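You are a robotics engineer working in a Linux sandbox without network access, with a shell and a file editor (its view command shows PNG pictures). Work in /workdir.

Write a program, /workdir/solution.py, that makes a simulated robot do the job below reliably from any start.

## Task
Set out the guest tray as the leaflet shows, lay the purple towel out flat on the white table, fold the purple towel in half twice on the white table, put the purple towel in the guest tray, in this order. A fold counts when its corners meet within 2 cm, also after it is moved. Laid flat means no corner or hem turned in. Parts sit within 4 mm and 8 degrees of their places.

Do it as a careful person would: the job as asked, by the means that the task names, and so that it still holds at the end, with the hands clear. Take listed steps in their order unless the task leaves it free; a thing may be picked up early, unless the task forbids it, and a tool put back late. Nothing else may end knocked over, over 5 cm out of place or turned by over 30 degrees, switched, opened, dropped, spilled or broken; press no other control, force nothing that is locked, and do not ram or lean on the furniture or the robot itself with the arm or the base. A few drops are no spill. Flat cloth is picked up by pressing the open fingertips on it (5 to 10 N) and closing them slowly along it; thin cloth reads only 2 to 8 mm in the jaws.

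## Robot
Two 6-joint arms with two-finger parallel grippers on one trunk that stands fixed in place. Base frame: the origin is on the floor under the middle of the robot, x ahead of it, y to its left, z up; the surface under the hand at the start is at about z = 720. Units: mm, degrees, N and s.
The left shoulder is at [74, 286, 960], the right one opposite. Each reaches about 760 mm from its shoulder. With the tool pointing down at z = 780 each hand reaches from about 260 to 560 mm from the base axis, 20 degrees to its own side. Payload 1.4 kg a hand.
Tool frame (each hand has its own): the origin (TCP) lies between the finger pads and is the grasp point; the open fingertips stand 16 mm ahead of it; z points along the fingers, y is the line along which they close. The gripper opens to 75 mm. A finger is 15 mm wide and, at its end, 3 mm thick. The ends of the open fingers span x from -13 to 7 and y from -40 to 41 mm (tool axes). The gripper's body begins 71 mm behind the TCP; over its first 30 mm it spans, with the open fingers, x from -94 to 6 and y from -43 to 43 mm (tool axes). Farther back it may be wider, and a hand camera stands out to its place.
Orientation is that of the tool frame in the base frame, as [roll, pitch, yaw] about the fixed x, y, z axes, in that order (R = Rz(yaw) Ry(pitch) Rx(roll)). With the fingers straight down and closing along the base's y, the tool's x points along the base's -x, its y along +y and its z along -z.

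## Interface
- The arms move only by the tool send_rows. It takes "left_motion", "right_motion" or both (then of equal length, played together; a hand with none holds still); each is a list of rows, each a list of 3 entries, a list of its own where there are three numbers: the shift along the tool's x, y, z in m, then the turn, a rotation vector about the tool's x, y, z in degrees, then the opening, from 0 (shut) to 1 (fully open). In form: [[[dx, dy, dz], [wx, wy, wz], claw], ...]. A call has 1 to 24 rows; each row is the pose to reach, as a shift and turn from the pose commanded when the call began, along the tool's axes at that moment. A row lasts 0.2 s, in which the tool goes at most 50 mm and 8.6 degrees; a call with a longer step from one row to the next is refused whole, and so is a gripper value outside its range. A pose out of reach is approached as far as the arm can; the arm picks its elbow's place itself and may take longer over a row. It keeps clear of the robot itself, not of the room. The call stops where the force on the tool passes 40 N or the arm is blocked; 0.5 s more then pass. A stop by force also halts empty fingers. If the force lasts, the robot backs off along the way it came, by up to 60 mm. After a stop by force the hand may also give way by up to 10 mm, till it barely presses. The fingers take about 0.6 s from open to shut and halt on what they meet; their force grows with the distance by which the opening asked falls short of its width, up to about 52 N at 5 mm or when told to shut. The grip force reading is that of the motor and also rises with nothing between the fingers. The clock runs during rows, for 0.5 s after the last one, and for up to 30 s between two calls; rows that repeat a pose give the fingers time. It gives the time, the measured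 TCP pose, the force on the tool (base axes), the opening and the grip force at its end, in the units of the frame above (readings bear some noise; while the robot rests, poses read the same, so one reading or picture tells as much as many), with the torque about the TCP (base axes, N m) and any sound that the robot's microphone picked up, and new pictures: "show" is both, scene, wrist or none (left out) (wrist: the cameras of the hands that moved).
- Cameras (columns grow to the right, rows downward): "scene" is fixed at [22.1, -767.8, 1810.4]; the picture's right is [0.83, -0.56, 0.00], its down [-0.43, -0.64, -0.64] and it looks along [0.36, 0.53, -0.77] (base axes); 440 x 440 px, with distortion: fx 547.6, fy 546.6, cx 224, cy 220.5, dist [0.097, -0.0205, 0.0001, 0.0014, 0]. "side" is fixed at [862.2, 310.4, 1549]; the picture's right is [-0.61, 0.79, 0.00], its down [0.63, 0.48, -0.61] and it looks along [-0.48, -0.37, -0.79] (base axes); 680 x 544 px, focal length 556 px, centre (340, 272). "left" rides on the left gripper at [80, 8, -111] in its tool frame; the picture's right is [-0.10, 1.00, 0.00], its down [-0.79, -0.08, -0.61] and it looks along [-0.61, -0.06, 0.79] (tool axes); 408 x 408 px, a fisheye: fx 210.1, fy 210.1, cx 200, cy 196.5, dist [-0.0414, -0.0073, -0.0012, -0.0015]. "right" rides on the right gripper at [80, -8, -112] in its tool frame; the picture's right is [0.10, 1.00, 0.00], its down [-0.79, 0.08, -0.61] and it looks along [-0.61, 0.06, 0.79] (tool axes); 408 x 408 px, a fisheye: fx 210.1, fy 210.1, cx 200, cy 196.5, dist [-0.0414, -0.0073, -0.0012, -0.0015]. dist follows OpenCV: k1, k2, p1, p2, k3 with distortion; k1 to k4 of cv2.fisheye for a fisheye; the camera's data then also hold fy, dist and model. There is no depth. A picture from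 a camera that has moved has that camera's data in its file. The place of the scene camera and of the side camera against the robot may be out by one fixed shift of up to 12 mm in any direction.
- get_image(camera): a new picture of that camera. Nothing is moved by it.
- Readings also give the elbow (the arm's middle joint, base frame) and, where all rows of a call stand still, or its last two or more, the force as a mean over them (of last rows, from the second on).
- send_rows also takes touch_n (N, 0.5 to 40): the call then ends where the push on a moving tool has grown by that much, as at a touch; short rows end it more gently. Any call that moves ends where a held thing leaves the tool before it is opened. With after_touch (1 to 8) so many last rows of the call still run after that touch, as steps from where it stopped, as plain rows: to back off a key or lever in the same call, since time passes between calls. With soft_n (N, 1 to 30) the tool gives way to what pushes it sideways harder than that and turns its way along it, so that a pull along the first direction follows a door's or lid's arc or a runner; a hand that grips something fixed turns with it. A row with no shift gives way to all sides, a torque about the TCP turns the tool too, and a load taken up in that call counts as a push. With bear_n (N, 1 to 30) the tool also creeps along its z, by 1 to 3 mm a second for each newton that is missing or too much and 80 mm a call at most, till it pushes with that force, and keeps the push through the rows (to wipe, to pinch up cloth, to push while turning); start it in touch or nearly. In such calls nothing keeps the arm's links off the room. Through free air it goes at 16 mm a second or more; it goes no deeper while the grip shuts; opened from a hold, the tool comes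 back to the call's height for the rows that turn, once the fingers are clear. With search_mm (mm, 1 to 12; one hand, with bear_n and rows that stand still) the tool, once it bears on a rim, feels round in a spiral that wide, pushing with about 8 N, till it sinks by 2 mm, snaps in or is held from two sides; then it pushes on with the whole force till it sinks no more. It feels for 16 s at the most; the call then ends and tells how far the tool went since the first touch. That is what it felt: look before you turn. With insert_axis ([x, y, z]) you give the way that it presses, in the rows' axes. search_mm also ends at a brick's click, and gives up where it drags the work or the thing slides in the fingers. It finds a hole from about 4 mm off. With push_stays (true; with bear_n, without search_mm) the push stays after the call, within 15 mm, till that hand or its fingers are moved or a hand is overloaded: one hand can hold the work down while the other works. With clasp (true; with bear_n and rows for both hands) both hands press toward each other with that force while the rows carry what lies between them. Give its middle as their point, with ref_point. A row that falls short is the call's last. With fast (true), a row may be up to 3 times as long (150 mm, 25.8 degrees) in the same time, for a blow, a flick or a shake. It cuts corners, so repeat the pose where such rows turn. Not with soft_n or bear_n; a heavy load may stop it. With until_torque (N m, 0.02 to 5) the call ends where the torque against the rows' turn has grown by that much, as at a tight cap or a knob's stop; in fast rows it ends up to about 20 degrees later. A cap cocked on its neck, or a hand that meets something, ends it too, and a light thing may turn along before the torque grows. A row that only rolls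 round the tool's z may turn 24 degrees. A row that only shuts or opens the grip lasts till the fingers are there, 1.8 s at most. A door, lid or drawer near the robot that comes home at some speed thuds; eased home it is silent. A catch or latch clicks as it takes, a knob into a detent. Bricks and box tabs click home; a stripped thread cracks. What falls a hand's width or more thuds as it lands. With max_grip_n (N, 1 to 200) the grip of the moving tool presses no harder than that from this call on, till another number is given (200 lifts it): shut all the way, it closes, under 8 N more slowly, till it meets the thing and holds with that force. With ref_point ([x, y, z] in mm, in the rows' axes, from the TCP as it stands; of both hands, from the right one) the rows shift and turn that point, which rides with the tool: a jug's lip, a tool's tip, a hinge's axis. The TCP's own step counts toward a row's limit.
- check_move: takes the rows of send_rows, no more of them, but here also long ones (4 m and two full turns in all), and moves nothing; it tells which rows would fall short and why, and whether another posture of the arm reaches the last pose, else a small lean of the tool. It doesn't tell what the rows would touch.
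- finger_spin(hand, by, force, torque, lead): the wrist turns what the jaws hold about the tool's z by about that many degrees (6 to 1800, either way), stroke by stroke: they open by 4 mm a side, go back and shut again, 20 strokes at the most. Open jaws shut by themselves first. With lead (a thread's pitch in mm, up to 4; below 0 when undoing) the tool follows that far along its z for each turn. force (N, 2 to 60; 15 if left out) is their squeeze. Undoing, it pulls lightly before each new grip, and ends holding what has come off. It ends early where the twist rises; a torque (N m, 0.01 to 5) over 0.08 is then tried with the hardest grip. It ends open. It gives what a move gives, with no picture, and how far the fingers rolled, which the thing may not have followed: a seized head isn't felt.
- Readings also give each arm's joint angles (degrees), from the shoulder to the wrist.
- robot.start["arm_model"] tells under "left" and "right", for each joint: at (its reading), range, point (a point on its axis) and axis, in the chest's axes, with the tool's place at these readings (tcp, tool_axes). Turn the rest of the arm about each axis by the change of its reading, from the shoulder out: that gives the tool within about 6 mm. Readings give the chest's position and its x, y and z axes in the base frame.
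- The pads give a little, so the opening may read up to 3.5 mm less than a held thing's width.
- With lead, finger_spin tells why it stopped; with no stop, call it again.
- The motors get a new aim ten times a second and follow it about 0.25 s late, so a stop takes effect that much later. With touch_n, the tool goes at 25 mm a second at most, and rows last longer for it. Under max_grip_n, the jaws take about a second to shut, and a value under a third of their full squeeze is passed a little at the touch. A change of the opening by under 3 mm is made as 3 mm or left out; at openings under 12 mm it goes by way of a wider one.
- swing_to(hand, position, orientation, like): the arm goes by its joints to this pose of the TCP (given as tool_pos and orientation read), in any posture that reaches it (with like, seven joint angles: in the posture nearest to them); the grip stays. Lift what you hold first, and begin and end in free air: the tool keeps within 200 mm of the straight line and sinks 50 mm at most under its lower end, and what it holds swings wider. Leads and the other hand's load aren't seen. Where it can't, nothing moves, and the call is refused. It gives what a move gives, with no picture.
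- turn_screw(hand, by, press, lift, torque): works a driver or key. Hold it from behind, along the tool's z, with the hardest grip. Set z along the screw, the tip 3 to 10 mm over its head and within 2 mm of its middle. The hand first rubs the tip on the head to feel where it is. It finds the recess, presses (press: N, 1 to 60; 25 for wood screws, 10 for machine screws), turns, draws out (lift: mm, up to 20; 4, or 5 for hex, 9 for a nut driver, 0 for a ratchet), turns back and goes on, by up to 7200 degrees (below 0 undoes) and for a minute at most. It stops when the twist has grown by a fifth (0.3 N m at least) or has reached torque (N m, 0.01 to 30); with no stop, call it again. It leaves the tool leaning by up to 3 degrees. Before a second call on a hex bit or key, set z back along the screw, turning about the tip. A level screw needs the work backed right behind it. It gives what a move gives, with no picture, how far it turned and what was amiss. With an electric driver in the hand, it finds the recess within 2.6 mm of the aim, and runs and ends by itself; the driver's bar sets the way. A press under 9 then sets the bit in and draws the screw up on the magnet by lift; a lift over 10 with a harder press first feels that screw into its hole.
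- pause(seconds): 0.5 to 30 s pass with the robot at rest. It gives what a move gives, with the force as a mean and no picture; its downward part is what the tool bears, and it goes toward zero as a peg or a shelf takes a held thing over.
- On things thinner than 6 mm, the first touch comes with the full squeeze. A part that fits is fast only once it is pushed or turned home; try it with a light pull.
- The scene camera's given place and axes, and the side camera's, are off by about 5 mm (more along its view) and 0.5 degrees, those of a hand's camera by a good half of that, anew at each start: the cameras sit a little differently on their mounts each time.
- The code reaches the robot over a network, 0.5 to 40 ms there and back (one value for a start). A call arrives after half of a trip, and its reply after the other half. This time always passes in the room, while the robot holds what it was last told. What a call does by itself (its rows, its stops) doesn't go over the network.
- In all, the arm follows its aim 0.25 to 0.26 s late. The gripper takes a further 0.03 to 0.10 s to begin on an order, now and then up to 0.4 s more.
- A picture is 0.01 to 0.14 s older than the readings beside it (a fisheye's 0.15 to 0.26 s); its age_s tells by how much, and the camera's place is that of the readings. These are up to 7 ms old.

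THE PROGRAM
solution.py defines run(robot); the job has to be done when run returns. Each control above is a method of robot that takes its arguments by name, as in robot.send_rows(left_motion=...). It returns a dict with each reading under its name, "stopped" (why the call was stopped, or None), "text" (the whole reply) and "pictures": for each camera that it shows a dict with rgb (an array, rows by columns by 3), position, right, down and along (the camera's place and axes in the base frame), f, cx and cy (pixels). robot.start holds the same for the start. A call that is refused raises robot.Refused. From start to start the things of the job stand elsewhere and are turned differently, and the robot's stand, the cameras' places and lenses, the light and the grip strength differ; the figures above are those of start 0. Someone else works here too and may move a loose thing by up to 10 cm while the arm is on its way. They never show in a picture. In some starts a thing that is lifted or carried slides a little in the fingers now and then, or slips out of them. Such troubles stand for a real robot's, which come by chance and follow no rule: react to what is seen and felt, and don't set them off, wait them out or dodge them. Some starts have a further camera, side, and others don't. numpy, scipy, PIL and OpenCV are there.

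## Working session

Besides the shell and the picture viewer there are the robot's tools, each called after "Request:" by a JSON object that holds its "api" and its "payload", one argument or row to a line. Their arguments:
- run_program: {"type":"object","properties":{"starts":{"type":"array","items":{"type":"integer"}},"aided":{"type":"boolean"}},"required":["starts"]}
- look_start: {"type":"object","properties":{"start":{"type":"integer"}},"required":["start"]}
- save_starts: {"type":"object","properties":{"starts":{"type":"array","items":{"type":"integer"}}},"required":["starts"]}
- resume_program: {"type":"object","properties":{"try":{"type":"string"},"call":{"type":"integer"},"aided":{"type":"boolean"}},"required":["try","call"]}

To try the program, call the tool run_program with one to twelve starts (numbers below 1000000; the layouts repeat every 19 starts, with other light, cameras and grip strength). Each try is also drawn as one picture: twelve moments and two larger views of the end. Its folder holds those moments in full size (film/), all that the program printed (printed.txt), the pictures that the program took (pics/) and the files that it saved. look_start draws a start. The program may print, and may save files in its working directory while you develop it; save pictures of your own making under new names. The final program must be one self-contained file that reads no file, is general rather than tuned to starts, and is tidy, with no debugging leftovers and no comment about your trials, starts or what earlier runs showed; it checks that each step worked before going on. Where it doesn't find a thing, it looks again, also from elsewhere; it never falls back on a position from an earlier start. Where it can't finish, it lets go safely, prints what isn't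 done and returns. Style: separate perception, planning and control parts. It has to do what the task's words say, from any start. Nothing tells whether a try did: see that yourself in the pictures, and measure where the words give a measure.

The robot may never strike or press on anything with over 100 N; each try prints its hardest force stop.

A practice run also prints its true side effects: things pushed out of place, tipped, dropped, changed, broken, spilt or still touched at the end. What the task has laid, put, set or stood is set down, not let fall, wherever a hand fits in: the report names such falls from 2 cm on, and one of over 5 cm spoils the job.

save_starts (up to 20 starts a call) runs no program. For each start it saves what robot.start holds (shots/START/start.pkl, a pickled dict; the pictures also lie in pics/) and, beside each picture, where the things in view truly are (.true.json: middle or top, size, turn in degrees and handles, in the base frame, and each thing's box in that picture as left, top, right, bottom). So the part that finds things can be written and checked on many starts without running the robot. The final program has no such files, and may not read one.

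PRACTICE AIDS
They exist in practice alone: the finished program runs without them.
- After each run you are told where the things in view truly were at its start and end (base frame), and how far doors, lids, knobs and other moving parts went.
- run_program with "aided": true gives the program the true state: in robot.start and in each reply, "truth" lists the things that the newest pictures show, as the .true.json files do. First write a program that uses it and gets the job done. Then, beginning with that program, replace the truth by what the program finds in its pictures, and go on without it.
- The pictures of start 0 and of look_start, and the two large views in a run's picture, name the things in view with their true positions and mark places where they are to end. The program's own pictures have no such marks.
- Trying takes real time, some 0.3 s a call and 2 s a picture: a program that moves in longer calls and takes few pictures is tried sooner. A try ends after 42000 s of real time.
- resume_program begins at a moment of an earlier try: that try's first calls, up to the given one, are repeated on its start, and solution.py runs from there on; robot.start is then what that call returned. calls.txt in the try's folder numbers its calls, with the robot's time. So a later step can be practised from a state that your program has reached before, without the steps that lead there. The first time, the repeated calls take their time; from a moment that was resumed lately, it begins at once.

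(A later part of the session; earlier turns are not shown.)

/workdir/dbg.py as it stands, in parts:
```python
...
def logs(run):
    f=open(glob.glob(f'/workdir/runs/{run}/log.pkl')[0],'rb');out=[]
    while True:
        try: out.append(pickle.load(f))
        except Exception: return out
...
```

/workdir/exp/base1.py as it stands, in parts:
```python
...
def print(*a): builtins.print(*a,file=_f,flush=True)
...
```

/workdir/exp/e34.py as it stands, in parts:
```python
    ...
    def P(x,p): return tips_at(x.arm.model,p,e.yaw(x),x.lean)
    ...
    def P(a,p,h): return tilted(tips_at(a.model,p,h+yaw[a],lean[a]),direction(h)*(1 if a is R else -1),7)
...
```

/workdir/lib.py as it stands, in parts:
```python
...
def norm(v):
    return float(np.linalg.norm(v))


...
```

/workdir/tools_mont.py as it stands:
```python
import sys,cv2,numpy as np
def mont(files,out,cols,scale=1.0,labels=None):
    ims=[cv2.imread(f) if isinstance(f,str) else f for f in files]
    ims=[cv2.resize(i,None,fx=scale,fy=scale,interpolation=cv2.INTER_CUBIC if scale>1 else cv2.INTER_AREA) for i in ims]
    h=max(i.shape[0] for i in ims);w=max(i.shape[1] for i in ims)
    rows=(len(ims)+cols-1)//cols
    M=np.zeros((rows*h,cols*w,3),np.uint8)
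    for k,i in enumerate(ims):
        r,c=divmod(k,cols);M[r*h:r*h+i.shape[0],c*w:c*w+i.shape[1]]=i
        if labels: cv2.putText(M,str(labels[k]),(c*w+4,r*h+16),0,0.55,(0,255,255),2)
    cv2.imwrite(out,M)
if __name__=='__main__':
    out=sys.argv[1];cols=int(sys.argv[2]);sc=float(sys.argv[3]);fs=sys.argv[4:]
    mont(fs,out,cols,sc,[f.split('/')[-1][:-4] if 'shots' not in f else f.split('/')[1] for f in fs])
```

Request:
{"api": "run_program", "payload": {
  "starts": [152,153,154,155,156,157,159,161,162,167,168,169],
  "aided": true
}}

```text
start 152: the program ran to its end; ended at 261 s after 180 calls; force stops 0; side effects: none; picture: runs/041_start152/film.png
truly, at the start (base frame, mm): small shampoo bottle middle [465.0, -385.0, 770.0], turned -83.0 degrees; small conditioner bottle middle [530.0, -315.0, 770.0], turned -84.0 degrees; small body wash bottle middle [530.0, -385.0, 770.0], turned -97.0 degrees; small lotion bottle middle [465.0, -315.0, 770.0], turned -97.0 degrees; china soap dish middle [375.0, -323.0, 736.0], turned -88.0 degrees; guest soap middle [290.0, -395.0, 739.0], turned -92.0 degrees; cotton pad jar middle [387.0, -403.0, 756.0], turned -90.0 degrees; wooden jar lid middle [278.0, -320.0, 737.0], turned -88.0 degrees; purple towel middle [584.0, 277.0, 733.0], its own corners [[713.0, 147.0, 727.0], [669.0, 414.0, 723.0], [427.0, 391.0, 725.0], [495.0, 143.0, 723.0]], 53% lying open; white table top [615.0, -260.0, 720.0], turned -90.0 degrees; guest tray top [405.0, -55.0, 734.0], turned -90.0 degrees; bamboo guest tray middle [405.0, -112.0, 741.0], turned -90.0 degrees; green work board middle [395.0, -190.0, 724.0], turned -90.0 degrees
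truly, at the end (base frame, mm): small shampoo bottle middle [465.0, -385.0, 770.0], turned -83.0 degrees; small conditioner bottle middle [530.0, -315.0, 770.0], turned -84.0 degrees; small body wash bottle middle [530.0, -385.0, 770.0], turned -97.0 degrees; small lotion bottle middle [465.0, -315.0, 770.0], turned -97.0 degrees; china soap dish middle [375.0, -323.0, 736.0], turned -88.0 degrees; guest soap middle [290.0, -395.0, 739.0], turned -92.0 degrees; cotton pad jar middle [387.0, -403.0, 756.0], turned -90.0 degrees; wooden jar lid middle [278.0, -320.0, 737.0], turned -88.0 degrees; purple towel middle [393.0, -58.0, 749.0], its own corners [[483.0, 26.0, 758.0], [428.0, -35.0, 736.0], [478.0, 29.0, 737.0], [486.0, 24.0, 747.0]], 27% lying open; white table top [615.0, -260.0, 720.0], turned -90.0 degrees; guest tray top [405.0, -55.0, 734.0], turned -90.0 degrees; bamboo guest tray middle [405.0, -112.0, 741.0], turned -90.0 degrees; green work board middle [395.0, -190.0, 724.0], turned -90.0 degrees; guest tray leaflet middle [755.0, -262.0, 853.0], turned -97.0 degrees

start 153: the program ran to its end; ended at 273 s after 190 calls; force stops 0; side effects: none; picture: runs/041_start153/film.png
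truly, at the start (base frame, mm): small shampoo bottle middle [420.0, -409.0, 770.0], turned 45.0 degrees; small conditioner bottle middle [495.0, -301.0, 770.0], turned 177.0 degrees; small body wash bottle middle [480.0, -385.0, 770.0], turned -97.0 degrees; small lotion bottle middle [396.0, -299.0, 770.0], turned -4.0 degrees; china soap dish middle [325.0, -323.0, 736.0], turned -88.0 degrees; guest soap middle [240.0, -395.0, 739.0], turned -92.0 degrees; cotton pad jar middle [337.0, -403.0, 756.0], turned -90.0 degrees; wooden jar lid middle [228.0, -320.0, 737.0], turned -88.0 degrees; purple towel middle [547.0, 276.0, 733.0], its own corners [[581.0, 96.0, 727.0], [695.0, 342.0, 723.0], [482.0, 459.0, 725.0], [399.0, 215.0, 723.0]], 54% lying open; white table top [565.0, -260.0, 720.0], turned -90.0 degrees; guest tray top [355.0, -55.0, 734.0], turned -90.0 degrees; bamboo guest tray middle [355.0, -112.0, 741.0], turned -90.0 degrees; green work board middle [345.0, -190.0, 724.0], turned -90.0 degrees; guest tray leaflet middle [648.0, -135.0, 853.0], turned -89.0 degrees
truly, at the end (base frame, mm): small shampoo bottle middle [420.0, -409.0, 770.0], turned 45.0 degrees; small conditioner bottle middle [495.0, -301.0, 770.0], turned 177.0 degrees; small body wash bottle middle [480.0, -385.0, 770.0], turned -97.0 degrees; small lotion bottle middle [396.0, -299.0, 770.0], turned -4.0 degrees; china soap dish middle [325.0, -323.0, 736.0], turned -88.0 degrees; guest soap middle [240.0, -395.0, 739.0], turned -92.0 degrees; cotton pad jar middle [337.0, -403.0, 756.0], turned -90.0 degrees; wooden jar lid middle [228.0, -320.0, 737.0], turned -88.0 degrees; purple towel middle [345.0, -52.0, 749.0], its own corners [[443.0, 24.0, 740.0], [384.0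, 7.0, 737.0], [422.0, 27.0, 737.0], [438.0, 21.0, 737.0]], 26% lying open; white table top [565.0, -260.0, 720.0], turned -90.0 degrees; guest tray top [355.0, -55.0, 734.0], turned -90.0 degrees; bamboo guest tray middle [355.0, -112.0, 741.0], turned -90.0 degrees; green work board middle [345.0, -190.0, 724.0], turned -90.0 degrees; guest tray leaflet middle [648.0, -135.0, 853.0], turned -89.0 degrees

start 154: the program ran to its end; ended at 277 s after 192 calls; force stops 0; side effects: none; picture: runs/041_start154/film.png
truly, at the start (base frame, mm): small shampoo bottle middle [415.0, -435.0, 770.0], turned -83.0 degrees; small conditioner bottle middle [488.0, -356.0, 770.0], turned -94.0 degrees; small body wash bottle middle [480.0, -435.0, 770.0], turned -97.0 degrees; small lotion bottle middle [415.0, -365.0, 770.0], turned -97.0 degrees; china soap dish middle [325.0, -373.0, 736.0], turned -88.0 degrees; guest soap middle [240.0, -445.0, 739.0], turned -92.0 degrees; cotton pad jar middle [354.0, -460.0, 756.0], turned -68.0 degrees; wooden jar lid middle [228.0, -370.0, 737.0], turned -88.0 degrees; purple towel middle [569.0, 234.0, 733.0], its own corners [[618.0, 57.0, 727.0], [711.0, 312.0, 723.0], [489.0, 411.0, 725.0], [426.0, 160.0, 723.0]], 54% lying open; white table top [565.0, -310.0, 720.0], turned -90.0 degrees; guest tray top [355.0, -105.0, 734.0], turned -90.0 degrees; green work board middle [345.0, -240.0, 724.0], turned -90.0 degrees; bamboo guest tray middle [355.0, -162.0, 741.0], turned -90.0 degrees; guest tray leaflet middle [666.0, -341.0, 853.0], turned -91.0 degrees
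truly, at the end (base frame, mm): small shampoo bottle middle [415.0, -435.0, 770.0], turned -83.0 degrees; small conditioner bottle middle [488.0, -356.0, 770.0], turned -94.0 degrees; small body wash bottle middle [480.0, -435.0, 770.0], turned -97.0 degrees; small lotion bottle middle [415.0, -365.0, 770.0], turned -97.0 degrees; china soap dish middle [325.0, -373.0, 736.0], turned -88.0 degrees; guest soap middle [240.0, -445.0, 739.0], turned -92.0 degrees; cotton pad jar middle [354.0, -460.0, 756.0], turned -68.0 degrees; wooden jar lid middle [228.0, -370.0, 737.0], turned -88.0 degrees; purple towel middle [361.0, -94.0, 748.0], its own corners [[450.0, -36.0, 754.0], [457.0, -43.0, 737.0], [451.0, -29.0, 741.0], [448.0, -27.0, 748.0]], 25% lying open; white table top [565.0, -310.0, 720.0], turned -90.0 degrees; guest tray top [355.0, -105.0, 734.0], turned -90.0 degrees; bamboo guest tray middle [355.0, -162.0, 741.0], turned -90.0 degrees; green work board middle [345.0, -240.0, 724.0], turned -90.0 degrees; guest tray leaflet middle [666.0, -341.0, 853.0], turned -91.0 degrees

start 155: the program ran to its end; ended at 270 s after 182 calls; force stops 0; side effects: none; picture: runs/041_start155/film.png
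truly, at the start (base frame, mm): small shampoo bottle middle [415.0, -535.0, 770.0], turned -83.0 degrees; small conditioner bottle middle [472.0, -473.0, 770.0], turned -117.0 degrees; small body wash bottle middle [494.0, -548.0, 770.0], turned 58.0 degrees; small lotion bottle middle [415.0, -465.0, 770.0], turned -97.0 degrees; china soap dish middle [325.0, -473.0, 736.0], turned -88.0 degrees; guest soap middle [240.0, -545.0, 739.0], turned -92.0 degrees; cotton pad jar middle [308.0, -548.0, 756.0], turned 90.0 degrees; wooden jar lid middle [228.0, -470.0, 737.0], turned -88.0 degrees; purple towel middle [564.0, 101.0, 733.0], its own corners [[630.0, -70.0, 727.0], [698.0, 193.0, 723.0], [467.0, 269.0, 725.0], [429.0, 14.0, 723.0]], 54% lying open; white table top [565.0, -410.0, 720.0], turned -90.0 degrees; guest tray top [355.0, -205.0, 734.0], turned -90.0 degrees; bamboo guest tray middle [355.0, -262.0, 741.0], turned -90.0 degrees; green work board middle [345.0, -340.0, 724.0], turned -90.0 degrees
truly, at the end (base frame, mm): small shampoo bottle middle [415.0, -535.0, 770.0], turned -83.0 degrees; small conditioner bottle middle [472.0, -473.0, 770.0], turned -117.0 degrees; small body wash bottle middle [494.0, -548.0, 770.0], turned 58.0 degrees; small lotion bottle middle [415.0, -465.0, 770.0], turned -97.0 degrees; china soap dish middle [325.0, -473.0, 736.0], turned -88.0 degrees; guest soap middle [240.0, -545.0, 739.0], turned -92.0 degrees; cotton pad jar middle [308.0, -548.0, 756.0], turned 90.0 degrees; wooden jar lid middle [228.0, -470.0, 737.0], turned -88.0 degrees; purple towel middle [362.0, -198.0, 749.0], its own corners [[439.0, -123.0, 752.0], [447.0, -128.0, 737.0], [444.0, -126.0, 742.0], [443.0, -131.0, 748.0]],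 24% lying open; white table top [565.0, -410.0, 720.0], turned -90.0 degrees; guest tray top [355.0, -205.0, 734.0], turned -90.0 degrees; bamboo guest tray middle [355.0, -262.0, 741.0], turned -90.0 degrees; green work board middle [345.0, -340.0, 724.0], turned -90.0 degrees; guest tray leaflet middle [680.0, -424.0, 853.0], turned -94.0 degrees

start 156: the program ran to its end; ended at 264 s after 182 calls; force stops 0; side effects: none; picture: runs/041_start156/film.png
truly, at the start (base frame, mm): small shampoo bottle middle [416.0, -413.0, 770.0], turned -79.0 degrees; small conditioner bottle middle [493.0, -369.0, 770.0], turned -118.0 degrees; small body wash bottle middle [480.0, -435.0, 770.0], turned -97.0 degrees; small lotion bottle middle [415.0, -365.0, 770.0], turned -97.0 degrees; china soap dish middle [325.0, -373.0, 736.0], turned -88.0 degrees; guest soap middle [240.0, -445.0, 739.0], turned -92.0 degrees; cotton pad jar middle [337.0, -453.0, 756.0], turned -90.0 degrees; wooden jar lid middle [228.0, -370.0, 737.0], turned -88.0 degrees; purple towel middle [539.0, 226.0, 733.0], its own corners [[567.0, 45.0, 727.0], [689.0, 288.0, 723.0], [479.0, 411.0, 725.0], [389.0, 170.0, 723.0]], 54% lying open; white table top [565.0, -310.0, 720.0], turned -90.0 degrees; guest tray top [355.0, -105.0, 734.0], turned -90.0 degrees; bamboo guest tray middle [355.0, -162.0, 741.0], turned -90.0 degrees; green work board middle [345.0, -240.0, 724.0], turned -90.0 degrees; guest tray leaflet middle [692.0, -210.0, 853.0], turned -85.0 degrees
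truly, at the end (base frame, mm): small shampoo bottle middle [416.0, -413.0, 770.0], turned -79.0 degrees; small conditioner bottle middle [493.0, -369.0, 770.0], turned -118.0 degrees; small body wash bottle middle [480.0, -435.0, 770.0], turned -97.0 degrees; small lotion bottle middle [415.0, -365.0, 770.0], turned -97.0 degrees; china soap dish middle [325.0, -373.0, 736.0], turned -88.0 degrees; guest soap middle [240.0, -445.0, 739.0], turned -92.0 degrees; cotton pad jar middle [337.0, -453.0, 756.0], turned -90.0 degrees; wooden jar lid middle [228.0, -370.0, 737.0], turned -88.0 degrees; purple towel middle [362.0, -92.0, 748.0], its own corners [[442.0, -18.0, 755.0], [457.0, -34.0, 737.0], [447.0, -22.0, 741.0], [448.0, -25.0, 748.0]], 25% lying open; white table top [565.0, -310.0, 720.0], turned -90.0 degrees; guest tray top [355.0, -105.0, 734.0], turned -90.0 degrees; bamboo guest tray middle [355.0, -162.0, 741.0], turned -90.0 degrees; green work board middle [345.0, -240.0, 724.0], turned -90.0 degrees; guest tray leaflet middle [692.0, -210.0, 853.0], turned -85.0 degrees

start 157: the program ran to its end; ended at 280 s after 192 calls; force stops 0; side effects: none; picture: runs/041_start157/film.png
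truly, at the start (base frame, mm): small shampoo bottle middle [412.0, -472.0, 770.0], turned -106.0 degrees; small conditioner bottle middle [480.0, -415.0, 770.0], turned -84.0 degrees; small body wash bottle middle [480.0, -485.0, 770.0], turned -97.0 degrees; small lotion bottle middle [415.0, -415.0, 770.0], turned -97.0 degrees; china soap dish middle [325.0, -423.0, 736.0], turned -88.0 degrees; guest soap middle [240.0, -495.0, 739.0], turned -92.0 degrees; cotton pad jar middle [337.0, -503.0, 756.0], turned -90.0 degrees; wooden jar lid middle [228.0, -420.0, 737.0], turned -88.0 degrees; purple towel middle [529.0, 171.0, 733.0], its own corners [[549.0, -11.0, 727.0], [681.0, 226.0, 723.0], [477.0, 358.0, 725.0], [376.0, 121.0, 723.0]], 54% lying open; white table top [565.0, -360.0, 720.0], turned -90.0 degrees; guest tray top [355.0, -155.0, 734.0], turned -90.0 degrees; bamboo guest tray middle [355.0, -212.0, 741.0], turned -90.0 degrees; green work board middle [345.0, -290.0, 724.0], turned -90.0 degrees
truly, at the end (base frame, mm): small shampoo bottle middle [412.0, -472.0, 770.0], turned -106.0 degrees; small conditioner bottle middle [480.0, -415.0, 770.0], turned -84.0 degrees; small body wash bottle middle [480.0, -485.0, 770.0], turned -97.0 degrees; small lotion bottle middle [415.0, -415.0, 770.0], turned -97.0 degrees; china soap dish middle [325.0, -423.0, 736.0], turned -88.0 degrees; guest soap middle [240.0, -495.0, 739.0], turned -92.0 degrees; cotton pad jar middle [337.0, -503.0, 756.0], turned -90.0 degrees; wooden jar lid middle [228.0, -420.0, 737.0], turned -88.0 degrees; purple towel middle [360.0, -149.0, 750.0], its own corners [[438.0, -82.0, 766.0], [428.0, -94.0, 737.0], [437.0, -78.0, 739.0], [440.0, -86.0, 755.0]],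 24% lying open; white table top [565.0, -360.0, 720.0], turned -90.0 degrees; guest tray top [355.0, -155.0, 734.0], turned -90.0 degrees; bamboo guest tray middle [355.0, -212.0, 741.0], turned -90.0 degrees; green work board middle [345.0, -290.0, 724.0], turned -90.0 degrees; guest tray leaflet middle [673.0, -268.0, 853.0], turned -99.0 degrees

start 159: the program ran to its end; ended at 254 s after 171 calls; force stops 0; side effects: none; picture: runs/041_start159/film.png
truly, at the start (base frame, mm): small shampoo bottle middle [402.0, -365.0, 770.0], turned -173.0 degrees; small conditioner bottle middle [480.0, -265.0, 770.0], turned -84.0 degrees; small body wash bottle middle [480.0, -335.0, 770.0], turned -97.0 degrees; small lotion bottle middle [415.0, -265.0, 770.0], turned -97.0 degrees; china soap dish middle [325.0, -273.0, 736.0], turned -88.0 degrees; guest soap middle [240.0, -345.0, 739.0], turned -92.0 degrees; cotton pad jar middle [337.0, -353.0, 756.0], turned -90.0 degrees; wooden jar lid middle [228.0, -270.0, 737.0], turned -88.0 degrees; purple towel middle [464.0, 329.0, 733.0], its own corners [[498.0, 149.0, 727.0], [612.0, 396.0, 723.0], [398.0, 512.0, 725.0], [316.0, 268.0, 723.0]], 54% lying open; white table top [565.0, -210.0, 720.0], turned -90.0 degrees; guest tray top [355.0, -5.0, 734.0], turned -90.0 degrees; bamboo guest tray middle [355.0, -62.0, 741.0], turned -90.0 degrees; green work board middle [345.0, -140.0, 724.0], turned -90.0 degrees; guest tray leaflet middle [671.0, -221.0, 853.0], turned -104.0 degrees
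truly, at the end (base frame, mm): small shampoo bottle middle [402.0, -365.0, 770.0], turned -173.0 degrees; small conditioner bottle middle [480.0, -265.0, 770.0], turned -84.0 degrees; small body wash bottle middle [480.0, -335.0, 770.0], turned -97.0 degrees; small lotion bottle middle [415.0, -265.0, 770.0], turned -97.0 degrees; china soap dish middle [325.0, -273.0, 736.0], turned -88.0 degrees; guest soap middle [240.0, -345.0, 739.0], turned -92.0 degrees; cotton pad jar middle [337.0, -353.0, 756.0], turned -90.0 degrees; wooden jar lid middle [228.0, -270.0, 737.0], turned -88.0 degrees; purple towel middle [361.0, 3.0, 748.0], its own corners [[452.0, 75.0, 755.0], [455.0, 67.0, 737.0], [448.0, 71.0, 741.0], [448.0, 73.0, 749.0]], 24% lying open; white table top [565.0, -210.0, 720.0], turned -90.0 degrees; guest tray top [355.0, -5.0, 734.0], turned -90.0 degrees; bamboo guest tray middle [355.0, -62.0, 741.0], turned -90.0 degrees; green work board middle [345.0, -140.0, 724.0], turned -90.0 degrees; guest tray leaflet middle [671.0, -221.0, 853.0], turned -104.0 degrees

start 161: the program ran to its end; ended at 265 s after 181 calls; force stops 0; side effects: none; picture: runs/041_start161/film.png
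truly, at the start (base frame, mm): small shampoo bottle middle [515.0, -335.0, 770.0], turned -83.0 degrees; small conditioner bottle middle [580.0, -265.0, 770.0], turned -84.0 degrees; small body wash bottle middle [580.0, -335.0, 770.0], turned -97.0 degrees; small lotion bottle middle [515.0, -265.0, 770.0], turned -97.0 degrees; china soap dish middle [425.0, -273.0, 736.0], turned -88.0 degrees; guest soap middle [367.0, -366.0, 739.0], turned 102.0 degrees; cotton pad jar middle [437.0, -353.0, 756.0], turned -90.0 degrees; wooden jar lid middle [328.0, -270.0, 737.0], turned -88.0 degrees; purple towel middle [586.0, 359.0, 733.0], its own corners [[662.0, 192.0, 727.0], [714.0, 458.0, 723.0], [479.0, 522.0, 725.0], [456.0, 265.0, 723.0]], 54% lying open; white table top [665.0, -210.0, 720.0], turned -90.0 degrees; guest tray top [455.0, -5.0, 734.0], turned -90.0 degrees; bamboo guest tray middle [455.0, -62.0, 741.0], turned -90.0 degrees; green work board middle [445.0, -140.0, 724.0], turned -90.0 degrees
truly, at the end (base frame, mm): small shampoo bottle middle [515.0, -335.0, 770.0], turned -83.0 degrees; small conditioner bottle middle [580.0, -265.0, 770.0], turned -84.0 degrees; small body wash bottle middle [580.0, -335.0, 770.0], turned -97.0 degrees; small lotion bottle middle [515.0, -265.0, 770.0], turned -97.0 degrees; china soap dish middle [425.0, -273.0, 736.0], turned -88.0 degrees; guest soap middle [367.0, -366.0, 739.0], turned 102.0 degrees; cotton pad jar middle [437.0, -353.0, 756.0], turned -90.0 degrees; wooden jar lid middle [328.0, -270.0, 737.0], turned -88.0 degrees; purple towel middle [465.0, -3.0, 747.0], its own corners [[546.0, 75.0, 757.0], [557.0, 61.0, 737.0], [550.0, 71.0, 741.0], [548.0, 76.0, 751.0]], 25% lying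 open; white table top [665.0, -210.0, 720.0], turned -90.0 degrees; guest tray top [455.0, -5.0, 734.0], turned -90.0 degrees; bamboo guest tray middle [455.0, -62.0, 741.0], turned -90.0 degrees; green work board middle [445.0, -140.0, 724.0], turned -90.0 degrees; guest tray leaflet middle [742.0, -105.0, 853.0], turned -89.0 degrees

start 162: the program ran to its end; ended at 264 s after 175 calls; force stops 0; side effects: none; picture: runs/041_start162/film.png
truly, at the start (base frame, mm): small shampoo bottle middle [421.0, -505.0, 770.0], turned -33.0 degrees; small conditioner bottle middle [480.0, -415.0, 770.0], turned -84.0 degrees; small body wash bottle middle [480.0, -485.0, 770.0], turned -97.0 degrees; small lotion bottle middle [415.0, -415.0, 770.0], turned -97.0 degrees; china soap dish middle [325.0, -423.0, 736.0], turned -88.0 degrees; guest soap middle [240.0, -495.0, 739.0], turned -92.0 degrees; cotton pad jar middle [337.0, -503.0, 756.0], turned -90.0 degrees; wooden jar lid middle [228.0, -420.0, 737.0], turned -88.0 degrees; purple towel middle [490.0, 188.0, 733.0], its own corners [[517.0, 7.0, 727.0], [640.0, 249.0, 723.0], [431.0, 374.0, 725.0], [340.0, 132.0, 723.0]], 54% lying open; white table top [565.0, -360.0, 720.0], turned -90.0 degrees; guest tray top [355.0, -155.0, 734.0], turned -90.0 degrees; green work board middle [345.0, -290.0, 724.0], turned -90.0 degrees; bamboo guest tray middle [355.0, -212.0, 741.0], turned -90.0 degrees; guest tray leaflet middle [639.0, -300.0, 853.0], turned -88.0 degrees
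truly, at the end (base frame, mm): small shampoo bottle middle [421.0, -505.0, 770.0], turned -33.0 degrees; small conditioner bottle middle [480.0, -415.0, 770.0], turned -84.0 degrees; small body wash bottle middle [480.0, -485.0, 770.0], turned -97.0 degrees; small lotion bottle middle [415.0, -415.0, 770.0], turned -97.0 degrees; china soap dish middle [325.0, -423.0, 736.0], turned -88.0 degrees; guest soap middle [240.0, -495.0, 739.0], turned -92.0 degrees; cotton pad jar middle [337.0, -503.0, 756.0], turned -90.0 degrees; wooden jar lid middle [228.0, -420.0, 737.0], turned -88.0 degrees; purple towel middle [360.0, -144.0, 749.0], its own corners [[441.0, -75.0, 752.0], [450.0, -83.0, 737.0], [445.0, -73.0, 740.0], [444.0, -86.0, 748.0]], 24% lying open; white table top [565.0, -360.0, 720.0], turned -90.0 degrees; guest tray top [355.0, -155.0, 734.0], turned -90.0 degrees; bamboo guest tray middle [355.0, -212.0, 741.0], turned -90.0 degrees; green work board middle [345.0, -290.0, 724.0], turned -90.0 degrees; guest tray leaflet middle [639.0, -300.0, 853.0], turned -88.0 degrees

start 167: the program ran to its end; ended at 256 s after 174 calls; force stops 0; side effects: none; picture: runs/041_start167/film.png
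truly, at the start (base frame, mm): small shampoo bottle middle [465.0, -485.0, 770.0], turned -83.0 degrees; small conditioner bottle middle [536.0, -403.0, 770.0], turned 105.0 degrees; small body wash bottle middle [531.0, -505.0, 770.0], turned 138.0 degrees; small lotion bottle middle [448.0, -434.0, 770.0], turned -6.0 degrees; china soap dish middle [375.0, -423.0, 736.0], turned -88.0 degrees; guest soap middle [290.0, -495.0, 739.0], turned -92.0 degrees; cotton pad jar middle [387.0, -503.0, 756.0], turned -90.0 degrees; wooden jar lid middle [278.0, -420.0, 737.0], turned -88.0 degrees; purple towel middle [588.0, 177.0, 733.0], its own corners [[658.0, 8.0, 727.0], [719.0, 272.0, 723.0], [486.0, 343.0, 725.0], [455.0, 87.0, 723.0]], 54% lying open; white table top [615.0, -360.0, 720.0], turned -90.0 degrees; guest tray top [405.0, -155.0, 734.0], turned -90.0 degrees; bamboo guest tray middle [405.0, -212.0, 741.0], turned -90.0 degrees; green work board middle [395.0, -290.0, 724.0], turned -90.0 degrees
truly, at the end (base frame, mm): small shampoo bottle middle [465.0, -485.0, 770.0], turned -83.0 degrees; small conditioner bottle middle [536.0, -403.0, 770.0], turned 105.0 degrees; small body wash bottle middle [531.0, -505.0, 770.0], turned 138.0 degrees; small lotion bottle middle [448.0, -434.0, 770.0], turned -6.0 degrees; china soap dish middle [375.0, -423.0, 736.0], turned -88.0 degrees; guest soap middle [290.0, -495.0, 739.0], turned -92.0 degrees; cotton pad jar middle [387.0, -503.0, 756.0], turned -90.0 degrees; wooden jar lid middle [278.0, -420.0, 737.0], turned -88.0 degrees; purple towel middle [404.0, -140.0, 749.0], its own corners [[483.0, -70.0, 748.0], [494.0, -83.0, 737.0], [490.0, -85.0, 742.0], [488.0, -76.0, 746.0]], 24% lying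 open; white table top [615.0, -360.0, 720.0], turned -90.0 degrees; guest tray top [405.0, -155.0, 734.0], turned -90.0 degrees; bamboo guest tray middle [405.0, -212.0, 741.0], turned -90.0 degrees; green work board middle [395.0, -290.0, 724.0], turned -90.0 degrees; guest tray leaflet middle [736.0, -355.0, 853.0], turned -75.0 degrees

start 168: the program ran to its end; ended at 257 s after 173 calls; force stops 0; side effects: none; picture: runs/041_start168/film.png
truly, at the start (base frame, mm): small shampoo bottle middle [415.0, -335.0, 770.0], turned -83.0 degrees; small conditioner bottle middle [494.0, -282.0, 770.0], turned -4.0 degrees; small body wash bottle middle [480.0, -335.0, 770.0], turned -97.0 degrees; small lotion bottle middle [415.0, -265.0, 770.0], turned -97.0 degrees; china soap dish middle [325.0, -273.0, 736.0], turned -88.0 degrees; guest soap middle [240.0, -345.0, 739.0], turned -92.0 degrees; cotton pad jar middle [337.0, -353.0, 756.0], turned -90.0 degrees; wooden jar lid middle [228.0, -270.0, 737.0], turned -88.0 degrees; purple towel middle [537.0, 313.0, 733.0], its own corners [[638.0, 160.0, 727.0], [647.0, 431.0, 723.0], [405.0, 456.0, 725.0], [424.0, 199.0, 723.0]], 55% lying open; white table top [565.0, -210.0, 720.0], turned -90.0 degrees; guest tray top [355.0, -5.0, 734.0], turned -90.0 degrees; bamboo guest tray middle [355.0, -62.0, 741.0], turned -90.0 degrees; green work board middle [345.0, -140.0, 724.0], turned -90.0 degrees; guest tray leaflet middle [700.0, -156.0, 853.0], turned -93.0 degrees
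truly, at the end (base frame, mm): small shampoo bottle middle [415.0, -335.0, 770.0], turned -83.0 degrees; small conditioner bottle middle [494.0, -282.0, 770.0], turned -4.0 degrees; small body wash bottle middle [480.0, -335.0, 770.0], turned -97.0 degrees; small lotion bottle middle [415.0, -265.0, 770.0], turned -97.0 degrees; china soap dish middle [325.0, -273.0, 736.0], turned -88.0 degrees; guest soap middle [240.0, -345.0, 739.0], turned -92.0 degrees; cotton pad jar middle [337.0, -353.0, 756.0], turned -90.0 degrees; wooden jar lid middle [228.0, -270.0, 737.0], turned -88.0 degrees; purple towel middle [366.0, -2.0, 747.0], its own corners [[443.0, 71.0, 763.0], [463.0, 65.0, 737.0], [457.0, 69.0, 740.0], [442.0, 75.0, 749.0]], 25% lying open; white table top [565.0, -210.0, 720.0], turned -90.0 degrees; guest tray top [355.0, -5.0, 734.0], turned -90.0 degrees; bamboo guest tray middle [355.0, -62.0, 741.0], turned -90.0 degrees; green work board middle [345.0, -140.0, 724.0], turned -90.0 degrees; guest tray leaflet middle [700.0, -156.0, 853.0], turned -93.0 degrees

start 169: the program ran to its end; ended at 284 s after 192 calls; force stops 0; side effects: none; picture: runs/041_start169/film.png
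truly, at the start (base frame, mm): small shampoo bottle middle [415.0, -485.0, 770.0], turned -83.0 degrees; small conditioner bottle middle [480.0, -415.0, 770.0], turned -84.0 degrees; small body wash bottle middle [461.0, -468.0, 770.0], turned 93.0 degrees; small lotion bottle middle [415.0, -415.0, 770.0], turned -97.0 degrees; china soap dish middle [325.0, -423.0, 736.0], turned -88.0 degrees; guest soap middle [262.0, -506.0, 739.0], turned 169.0 degrees; cotton pad jar middle [337.0, -503.0, 756.0], turned -90.0 degrees; wooden jar lid middle [228.0, -420.0, 737.0], turned -88.0 degrees; purple towel middle [559.0, 180.0, 733.0], its own corners [[576.0, -3.0, 727.0], [712.0, 232.0, 723.0], [511.0, 368.0, 725.0], [406.0, 132.0, 723.0]], 54% lying open; white table top [565.0, -360.0, 720.0], turned -90.0 degrees; guest tray top [355.0, -155.0, 734.0], turned -90.0 degrees; bamboo guest tray middle [355.0, -212.0, 741.0], turned -90.0 degrees; green work board middle [345.0, -290.0, 724.0], turned -90.0 degrees
truly, at the end (base frame, mm): small shampoo bottle middle [415.0, -485.0, 770.0], turned -83.0 degrees; small conditioner bottle middle [480.0, -415.0, 770.0], turned -84.0 degrees; small body wash bottle middle [461.0, -468.0, 770.0], turned 93.0 degrees; small lotion bottle middle [415.0, -415.0, 770.0], turned -97.0 degrees; china soap dish middle [325.0, -423.0, 736.0], turned -88.0 degrees; guest soap middle [262.0, -506.0, 739.0], turned 169.0 degrees; cotton pad jar middle [337.0, -503.0, 756.0], turned -90.0 degrees; wooden jar lid middle [228.0, -420.0, 737.0], turned -88.0 degrees; purple towel middle [352.0, -150.0, 749.0], its own corners [[434.0, -80.0, 752.0], [429.0, -84.0, 737.0], [433.0, -79.0, 742.0], [439.0, -89.0, 749.0]], 24%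 lying open; white table top [565.0, -360.0, 720.0], turned -90.0 degrees; guest tray top [355.0, -155.0, 734.0], turned -90.0 degrees; bamboo guest tray middle [355.0, -212.0, 741.0], turned -90.0 degrees; green work board middle [345.0, -290.0, 724.0], turned -90.0 degrees; guest tray leaflet middle [698.0, -356.0, 853.0], turned -74.0 degrees
```

```bash
cd /workdir && cat > t97.py <<'E'
"""per start: gaps at FOLD2/STACKED/END (horizontal max, 3D max), carry stages"""
import sys,glob,re,numpy as np,itertools
def gap(C): return max(np.linalg.norm((a-b)[:2]) for a,b in itertools.combinations(C,2))
def gap3(C): return max(np.linalg.norm(a-b) for a,b in itertools.combinations(C,2))
for d in sorted(glob.glob(f'runs/{sys.argv[1]}_start*'),key=lambda d:int(d.split('start')[1])):
    L=open(d+'/out.txt').read().split('\n');out=[d.split('start')[1]];T={}
    for l in L:
        m=re.search(r'TOWEL (\w+) (\[\[.*?\]\])',l)
        if m: T[m[1]]=np.array(eval(m[2]))
    out+=['%s %2d/%2d'%(k[0],gap(T[k]),gap3(T[k])) for k in('FOLD2','STACKED','END') if k in T]
    i=next((n for n,l in enumerate(L) if l.startswith('use')),len(L))
    out.append('tows %d'%sum('drawn' in l for l in L[next((n for n,l in enumerate(L) if 'TOWEL FOLD2' in l),0):i]))
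    out.append('w '+' '.join('/'.join(re.findall(r'\] (\d+\.\d+) \|',l)) for l in L[i:] if 'pinched' in l))
    for tag in('held','over','down'):
        for l in L[i:]:
            if f' {tag} ' in l:
                C=np.array(eval(l.split('TRUE ')[1].split(' ')[0]));w=re.findall(r'\] (\d+\.\d+) ',l)[:2];D=C[[1,2,3]]-C[0]
                out.append('%s %s c1-c2 %s'%(tag[0],'/'.join(w),str((C[1]-C[2]).tolist()).replace(' ','')))
    out+=[l[:60] for l in L[i:] if 'reach' in l or 'CRASH' in l][:2]
    print(' | '.join(out))
E
python t97.py 041; sed -n '/STACKED/,$p' runs/041_start152/out.txt | cut -c1-200;  sed -n '/STACKED/,$p' runs/041_start153/out.txt | cut -c1-200
```

```text
152 | F  6/24 | S  5/27 | E 82/85 | tows 3 | w 9.1/8.9 8.2 7.8 | h 8.4/7.4 c1-c2 [12,2,-20] | o 8.2/6.8 c1-c2 [-41,7,-135] | d 8.2/6.8 c1-c2 [-45,-52,-24]
153 | F 14/25 | S 14/22 | E 61/61 | tows 3 | w 11.0/7.2 8.1 8.1 | h 10.7/7.8 c1-c2 [6,1,-15] | o 10.4/7.2 c1-c2 [-51,11,-131] | d 10.4/7.2 c1-c2 [-38,-17,-10]
154 | F 21/39 | S 17/26 | E 18/21 | tows 2 | w 12.0/10.6 | h 11.6/10.2 c1-c2 [-7,-17,-14] | o 11.1/9.9 c1-c2 [-2,-21,-12] | d 11.1/9.9 c1-c2 [0,-24,-5]
155 | F 10/25 | S  9/25 | E  9/17 | tows 2 | w 11.0/9.0 | h 10.7/9.0 c1-c2 [-1,-3,-12] | o 10.7/8.7 c1-c2 [-1,-3,-11] | d 10.7/8.4 c1-c2 [0,-6,-10]
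156 | F  6/23 | S  6/22 | E 21/28 | tows 2 | w 9.1/10.4 9.1 10.4 | h 10.1/9.9 c1-c2 [2,-15,-11] | o 10.1/9.6 c1-c2 [8,-18,-10] | d 10.1/9.6 c1-c2 [8,-20,-7]
157 | F 29/40 | S 27/37 | E 18/32 | tows 3 | w 11.2/11.2 | h 10.5/10.5 c1-c2 [-6,-1,-19] | o 10.5/10.2 c1-c2 [-11,-3,-23] | d 10.5/10.2 c1-c2 [-1,-13,-16]
159 | F  6/22 | S  9/24 | E  9/19 | tows 3 | w 8.8/11.0 | h 8.4/11.0 c1-c2 [-4,-2,-14] | o 7.7/11.0 c1-c2 [-3,-1,-15] | d 7.7/11.0 c1-c2 [-3,-1,-15]
161 | F  8/24 | S 10/24 | E 17/26 | tows 3 | w 8.7/12.3 | h 8.4/12.0 c1-c2 [-2,-5,-10] | o 8.4/11.5 c1-c2 [0,-8,-7] | d 8.4/11.5 c1-c2 [-2,-7,-8]
162 | F 15/27 | S 16/29 | E 13/19 | tows 4 | w 10.4/10.1 | h 9.8/9.7 c1-c2 [-4,-9,-15] | o 9.8/9.4 c1-c2 [-2,-8,-14] | d 9.7/9.4 c1-c2 [-2,-10,-11]
167 | F 12/20 | S 10/19 | E 17/20 | tows 2 | w 9.6/12.1 9.6 10.2 | h 9.9/11.5 c1-c2 [8,-5,-16] | o 9.3/11.5 c1-c2 [4,-5,-21] | d 9.3/11.5 c1-c2 [5,-1,-4]
168 | F 20/33 | S 22/33 | E 23/33 | tows 3 | w 8.6/11.5 | h 8.2/11.5 c1-c2 [4,2,-9] | o 7.9/11.3 c1-c2 [-1,-2,-17] | d 7.9/11.3 c1-c2 [2,-2,-14]
169 | F 14/29 | S 13/28 | E 11/16 | tows 3 | w 8.0/11.2 8.8 7.2 | h 7.2/10.8 c1-c2 [2,-7,-3] | o 6.8/10.4 c1-c2 [-31,-8,-149] | d 6.4/10.4 c1-c2 [-2,-3,-18]
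#135 t=196 w=1717 TOWEL STACKED [[451, 262, 750], [450, 261, 723], [449, 263, 729], [448, 266, 735]] sides [27  6  6 15] top 751.0 open 0.27
use C
#140 t=205 w=1758 touched [272,175,731] [-2,-3,5] | [448,219,730] [0,0,3] |
#141 t=206 w=1773 pressed [272,175,729] [-1,-2,10] | [447,219,727] [1,0,9] |
#142 t=208 w=1829 pinched [297,184,731] [-2,-2,12] 9.1 | [427,213,730] [2,1,9] 8.9 |
#145 t=213 w=1904 spread [442,218,727] [0,0,6] |
#150 t=218 w=1983 touched [447,219,731] [-1,0,3] |
#151 t=219 w=1998 pressed [446,220,728] [0,0,6] |
#152 t=221 w=2040 pinched [429,214,730] [2,0,9] 8.2 |
#155 t=225 w=2106 spread [441,218,728] [-1,-2,6] |
#160 t=230 w=2169 touched [448,220,730] [0,0,3] |
#161 t=231 w=2183 pressed [447,219,727] [2,0,9] |
#162 t=234 w=2219 pinched [427,212,730] [1,1,11] 7.8 |
#164 t=234 w=2237 held [300,189,740] 8.4 [427,212,733] 7.4 [1,0,2] [0,1,2] TRUE [[409,242,772],[442,258,726],[430,256,746],[433,248,747]] 0.23
#168 t=241 w=2323 over [337,-125,875] 8.2 [468,-122,876] 6.8 [-4,3,-1] [1,1,-1] TRUE [[449,-78,898],[440,-70,738],[481,-77,873],[479,-86,883]] 0.19
#170 t=245 w=2438 down [341,-24,755] 8.2 [475,-27,756] 6.8 [-2,0,1] [-1,-2,0] TRUE [[463,11,789],[443,-35,736],[488,17,760],[487,7,768]] 0.23
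#171 t=246 w=2489 touched [341,-23,746] [-2,0,5] | [473,-26,747] [-2,2,2] |
#172 t=247 w=2522 pressed [341,-23,747] [0,-1,4] | [473,-25,746] [0,0,4] |
#173 t=249 w=2599 spread [327,-25,743] [1,1,4] | [484,-23,741] [-2,-1,4] |
#180 t=261 w=2698 TOWEL END [[483, 26, 758], [428, -35, 736], [478, 29, 737], [486, 24, 747]] sides [85 81 13 11] top 774.0 open 0.27
#146 t=208 w=1736 TOWEL STACKED [[450, 260, 744], [442, 257, 723], [436, 261, 727], [443, 262, 735]] sides [22  8 10 11] top 755.0 open 0.27
use C
#151 t=218 w=1782 touched [276,171,731] [0,-3,5] | [444,214,728] [-1,1,4] |
#152 t=218 w=1796 pressed [276,171,728] [-1,-1,9] | [444,214,724] [0,0,8] |
#153 t=221 w=1849 pinched [297,182,731] [-2,-2,10] 11.0 | [424,206,728] [0,0,10] 7.2 |
#156 t=225 w=1926 spread [441,213,725] [-2,-2,6] |
#161 t=231 w=2015 touched [447,214,729] [-1,0,3] |
#162 t=232 w=2031 pressed [446,214,724] [0,0,9] |
#163 t=234 w=2072 pinched [425,208,728] [2,1,10] 8.1 |
#166 t=238 w=2145 spread [440,213,726] [-1,0,5] |
#171 t=243 w=2229 touched [446,214,728] [0,-1,2] |
#172 t=244 w=2245 pressed [446,214,724] [1,0,8] |
#173 t=246 w=2284 pinched [425,207,728] [1,0,10] 8.1 |
#175 t=247 w=2304 held [300,184,740] 10.7 [426,206,731] 7.8 [1,1,1] [0,0,0] TRUE [[424,245,769],[442,256,723],[436,255,738],[433,242,748]] 0.23
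#178 t=253 w=2489 over [288,-125,870] 10.4 [418,-122,875] 7.2 [-2,2,0] [1,0,0] TRUE [[420,-80,907],[380,-63,737],[431,-74,868],[429,-87,888]] 0.18
#180 t=256 w=2635 down [289,-30,756] 10.4 [422,-28,753] 7.2 [2,-2,-1] [-2,-2,2] TRUE [[426,10,789],[393,4,736],[431,21,746],[434,6,769]] 0.22
#181 t=258 w=2708 touched [290,-28,746] [-2,-3,8] | [420,-26,744] [1,-1,3] |
#182 t=259 w=2734 pressed [289,-28,747] [0,1,8] | [420,-26,742] [-1,-1,5] |
#183 t=261 w=2770 spread [276,-26,742] [2,0,3] | [432,-23,739] [-2,1,3] |
#190 t=273 w=2815 TOWEL END [[443, 24, 740], [384, 7, 737], [422, 27, 737], [438, 21, 737]] sides [61 42 17  6] top 777.0 open 0.26
```

```bash
cd /workdir && python - <<'E'
from dbg import *
rows=[]
for s in (152,153,157,159):
    log=logs(f'041_start{s}');P=[r['pictures'][k['camera']]['rgb'] for n,k,r in log if n=='get_image' and k['camera'] in('left','right')]
    rows.append(np.hstack([cv2.resize(i[...,::-1],(330,330),interpolation=cv2.INTER_AREA) for i in P[-5:]]))
cv2.imwrite('tmp/m.png',np.vstack(rows))
E
```

```text
(no output)
```

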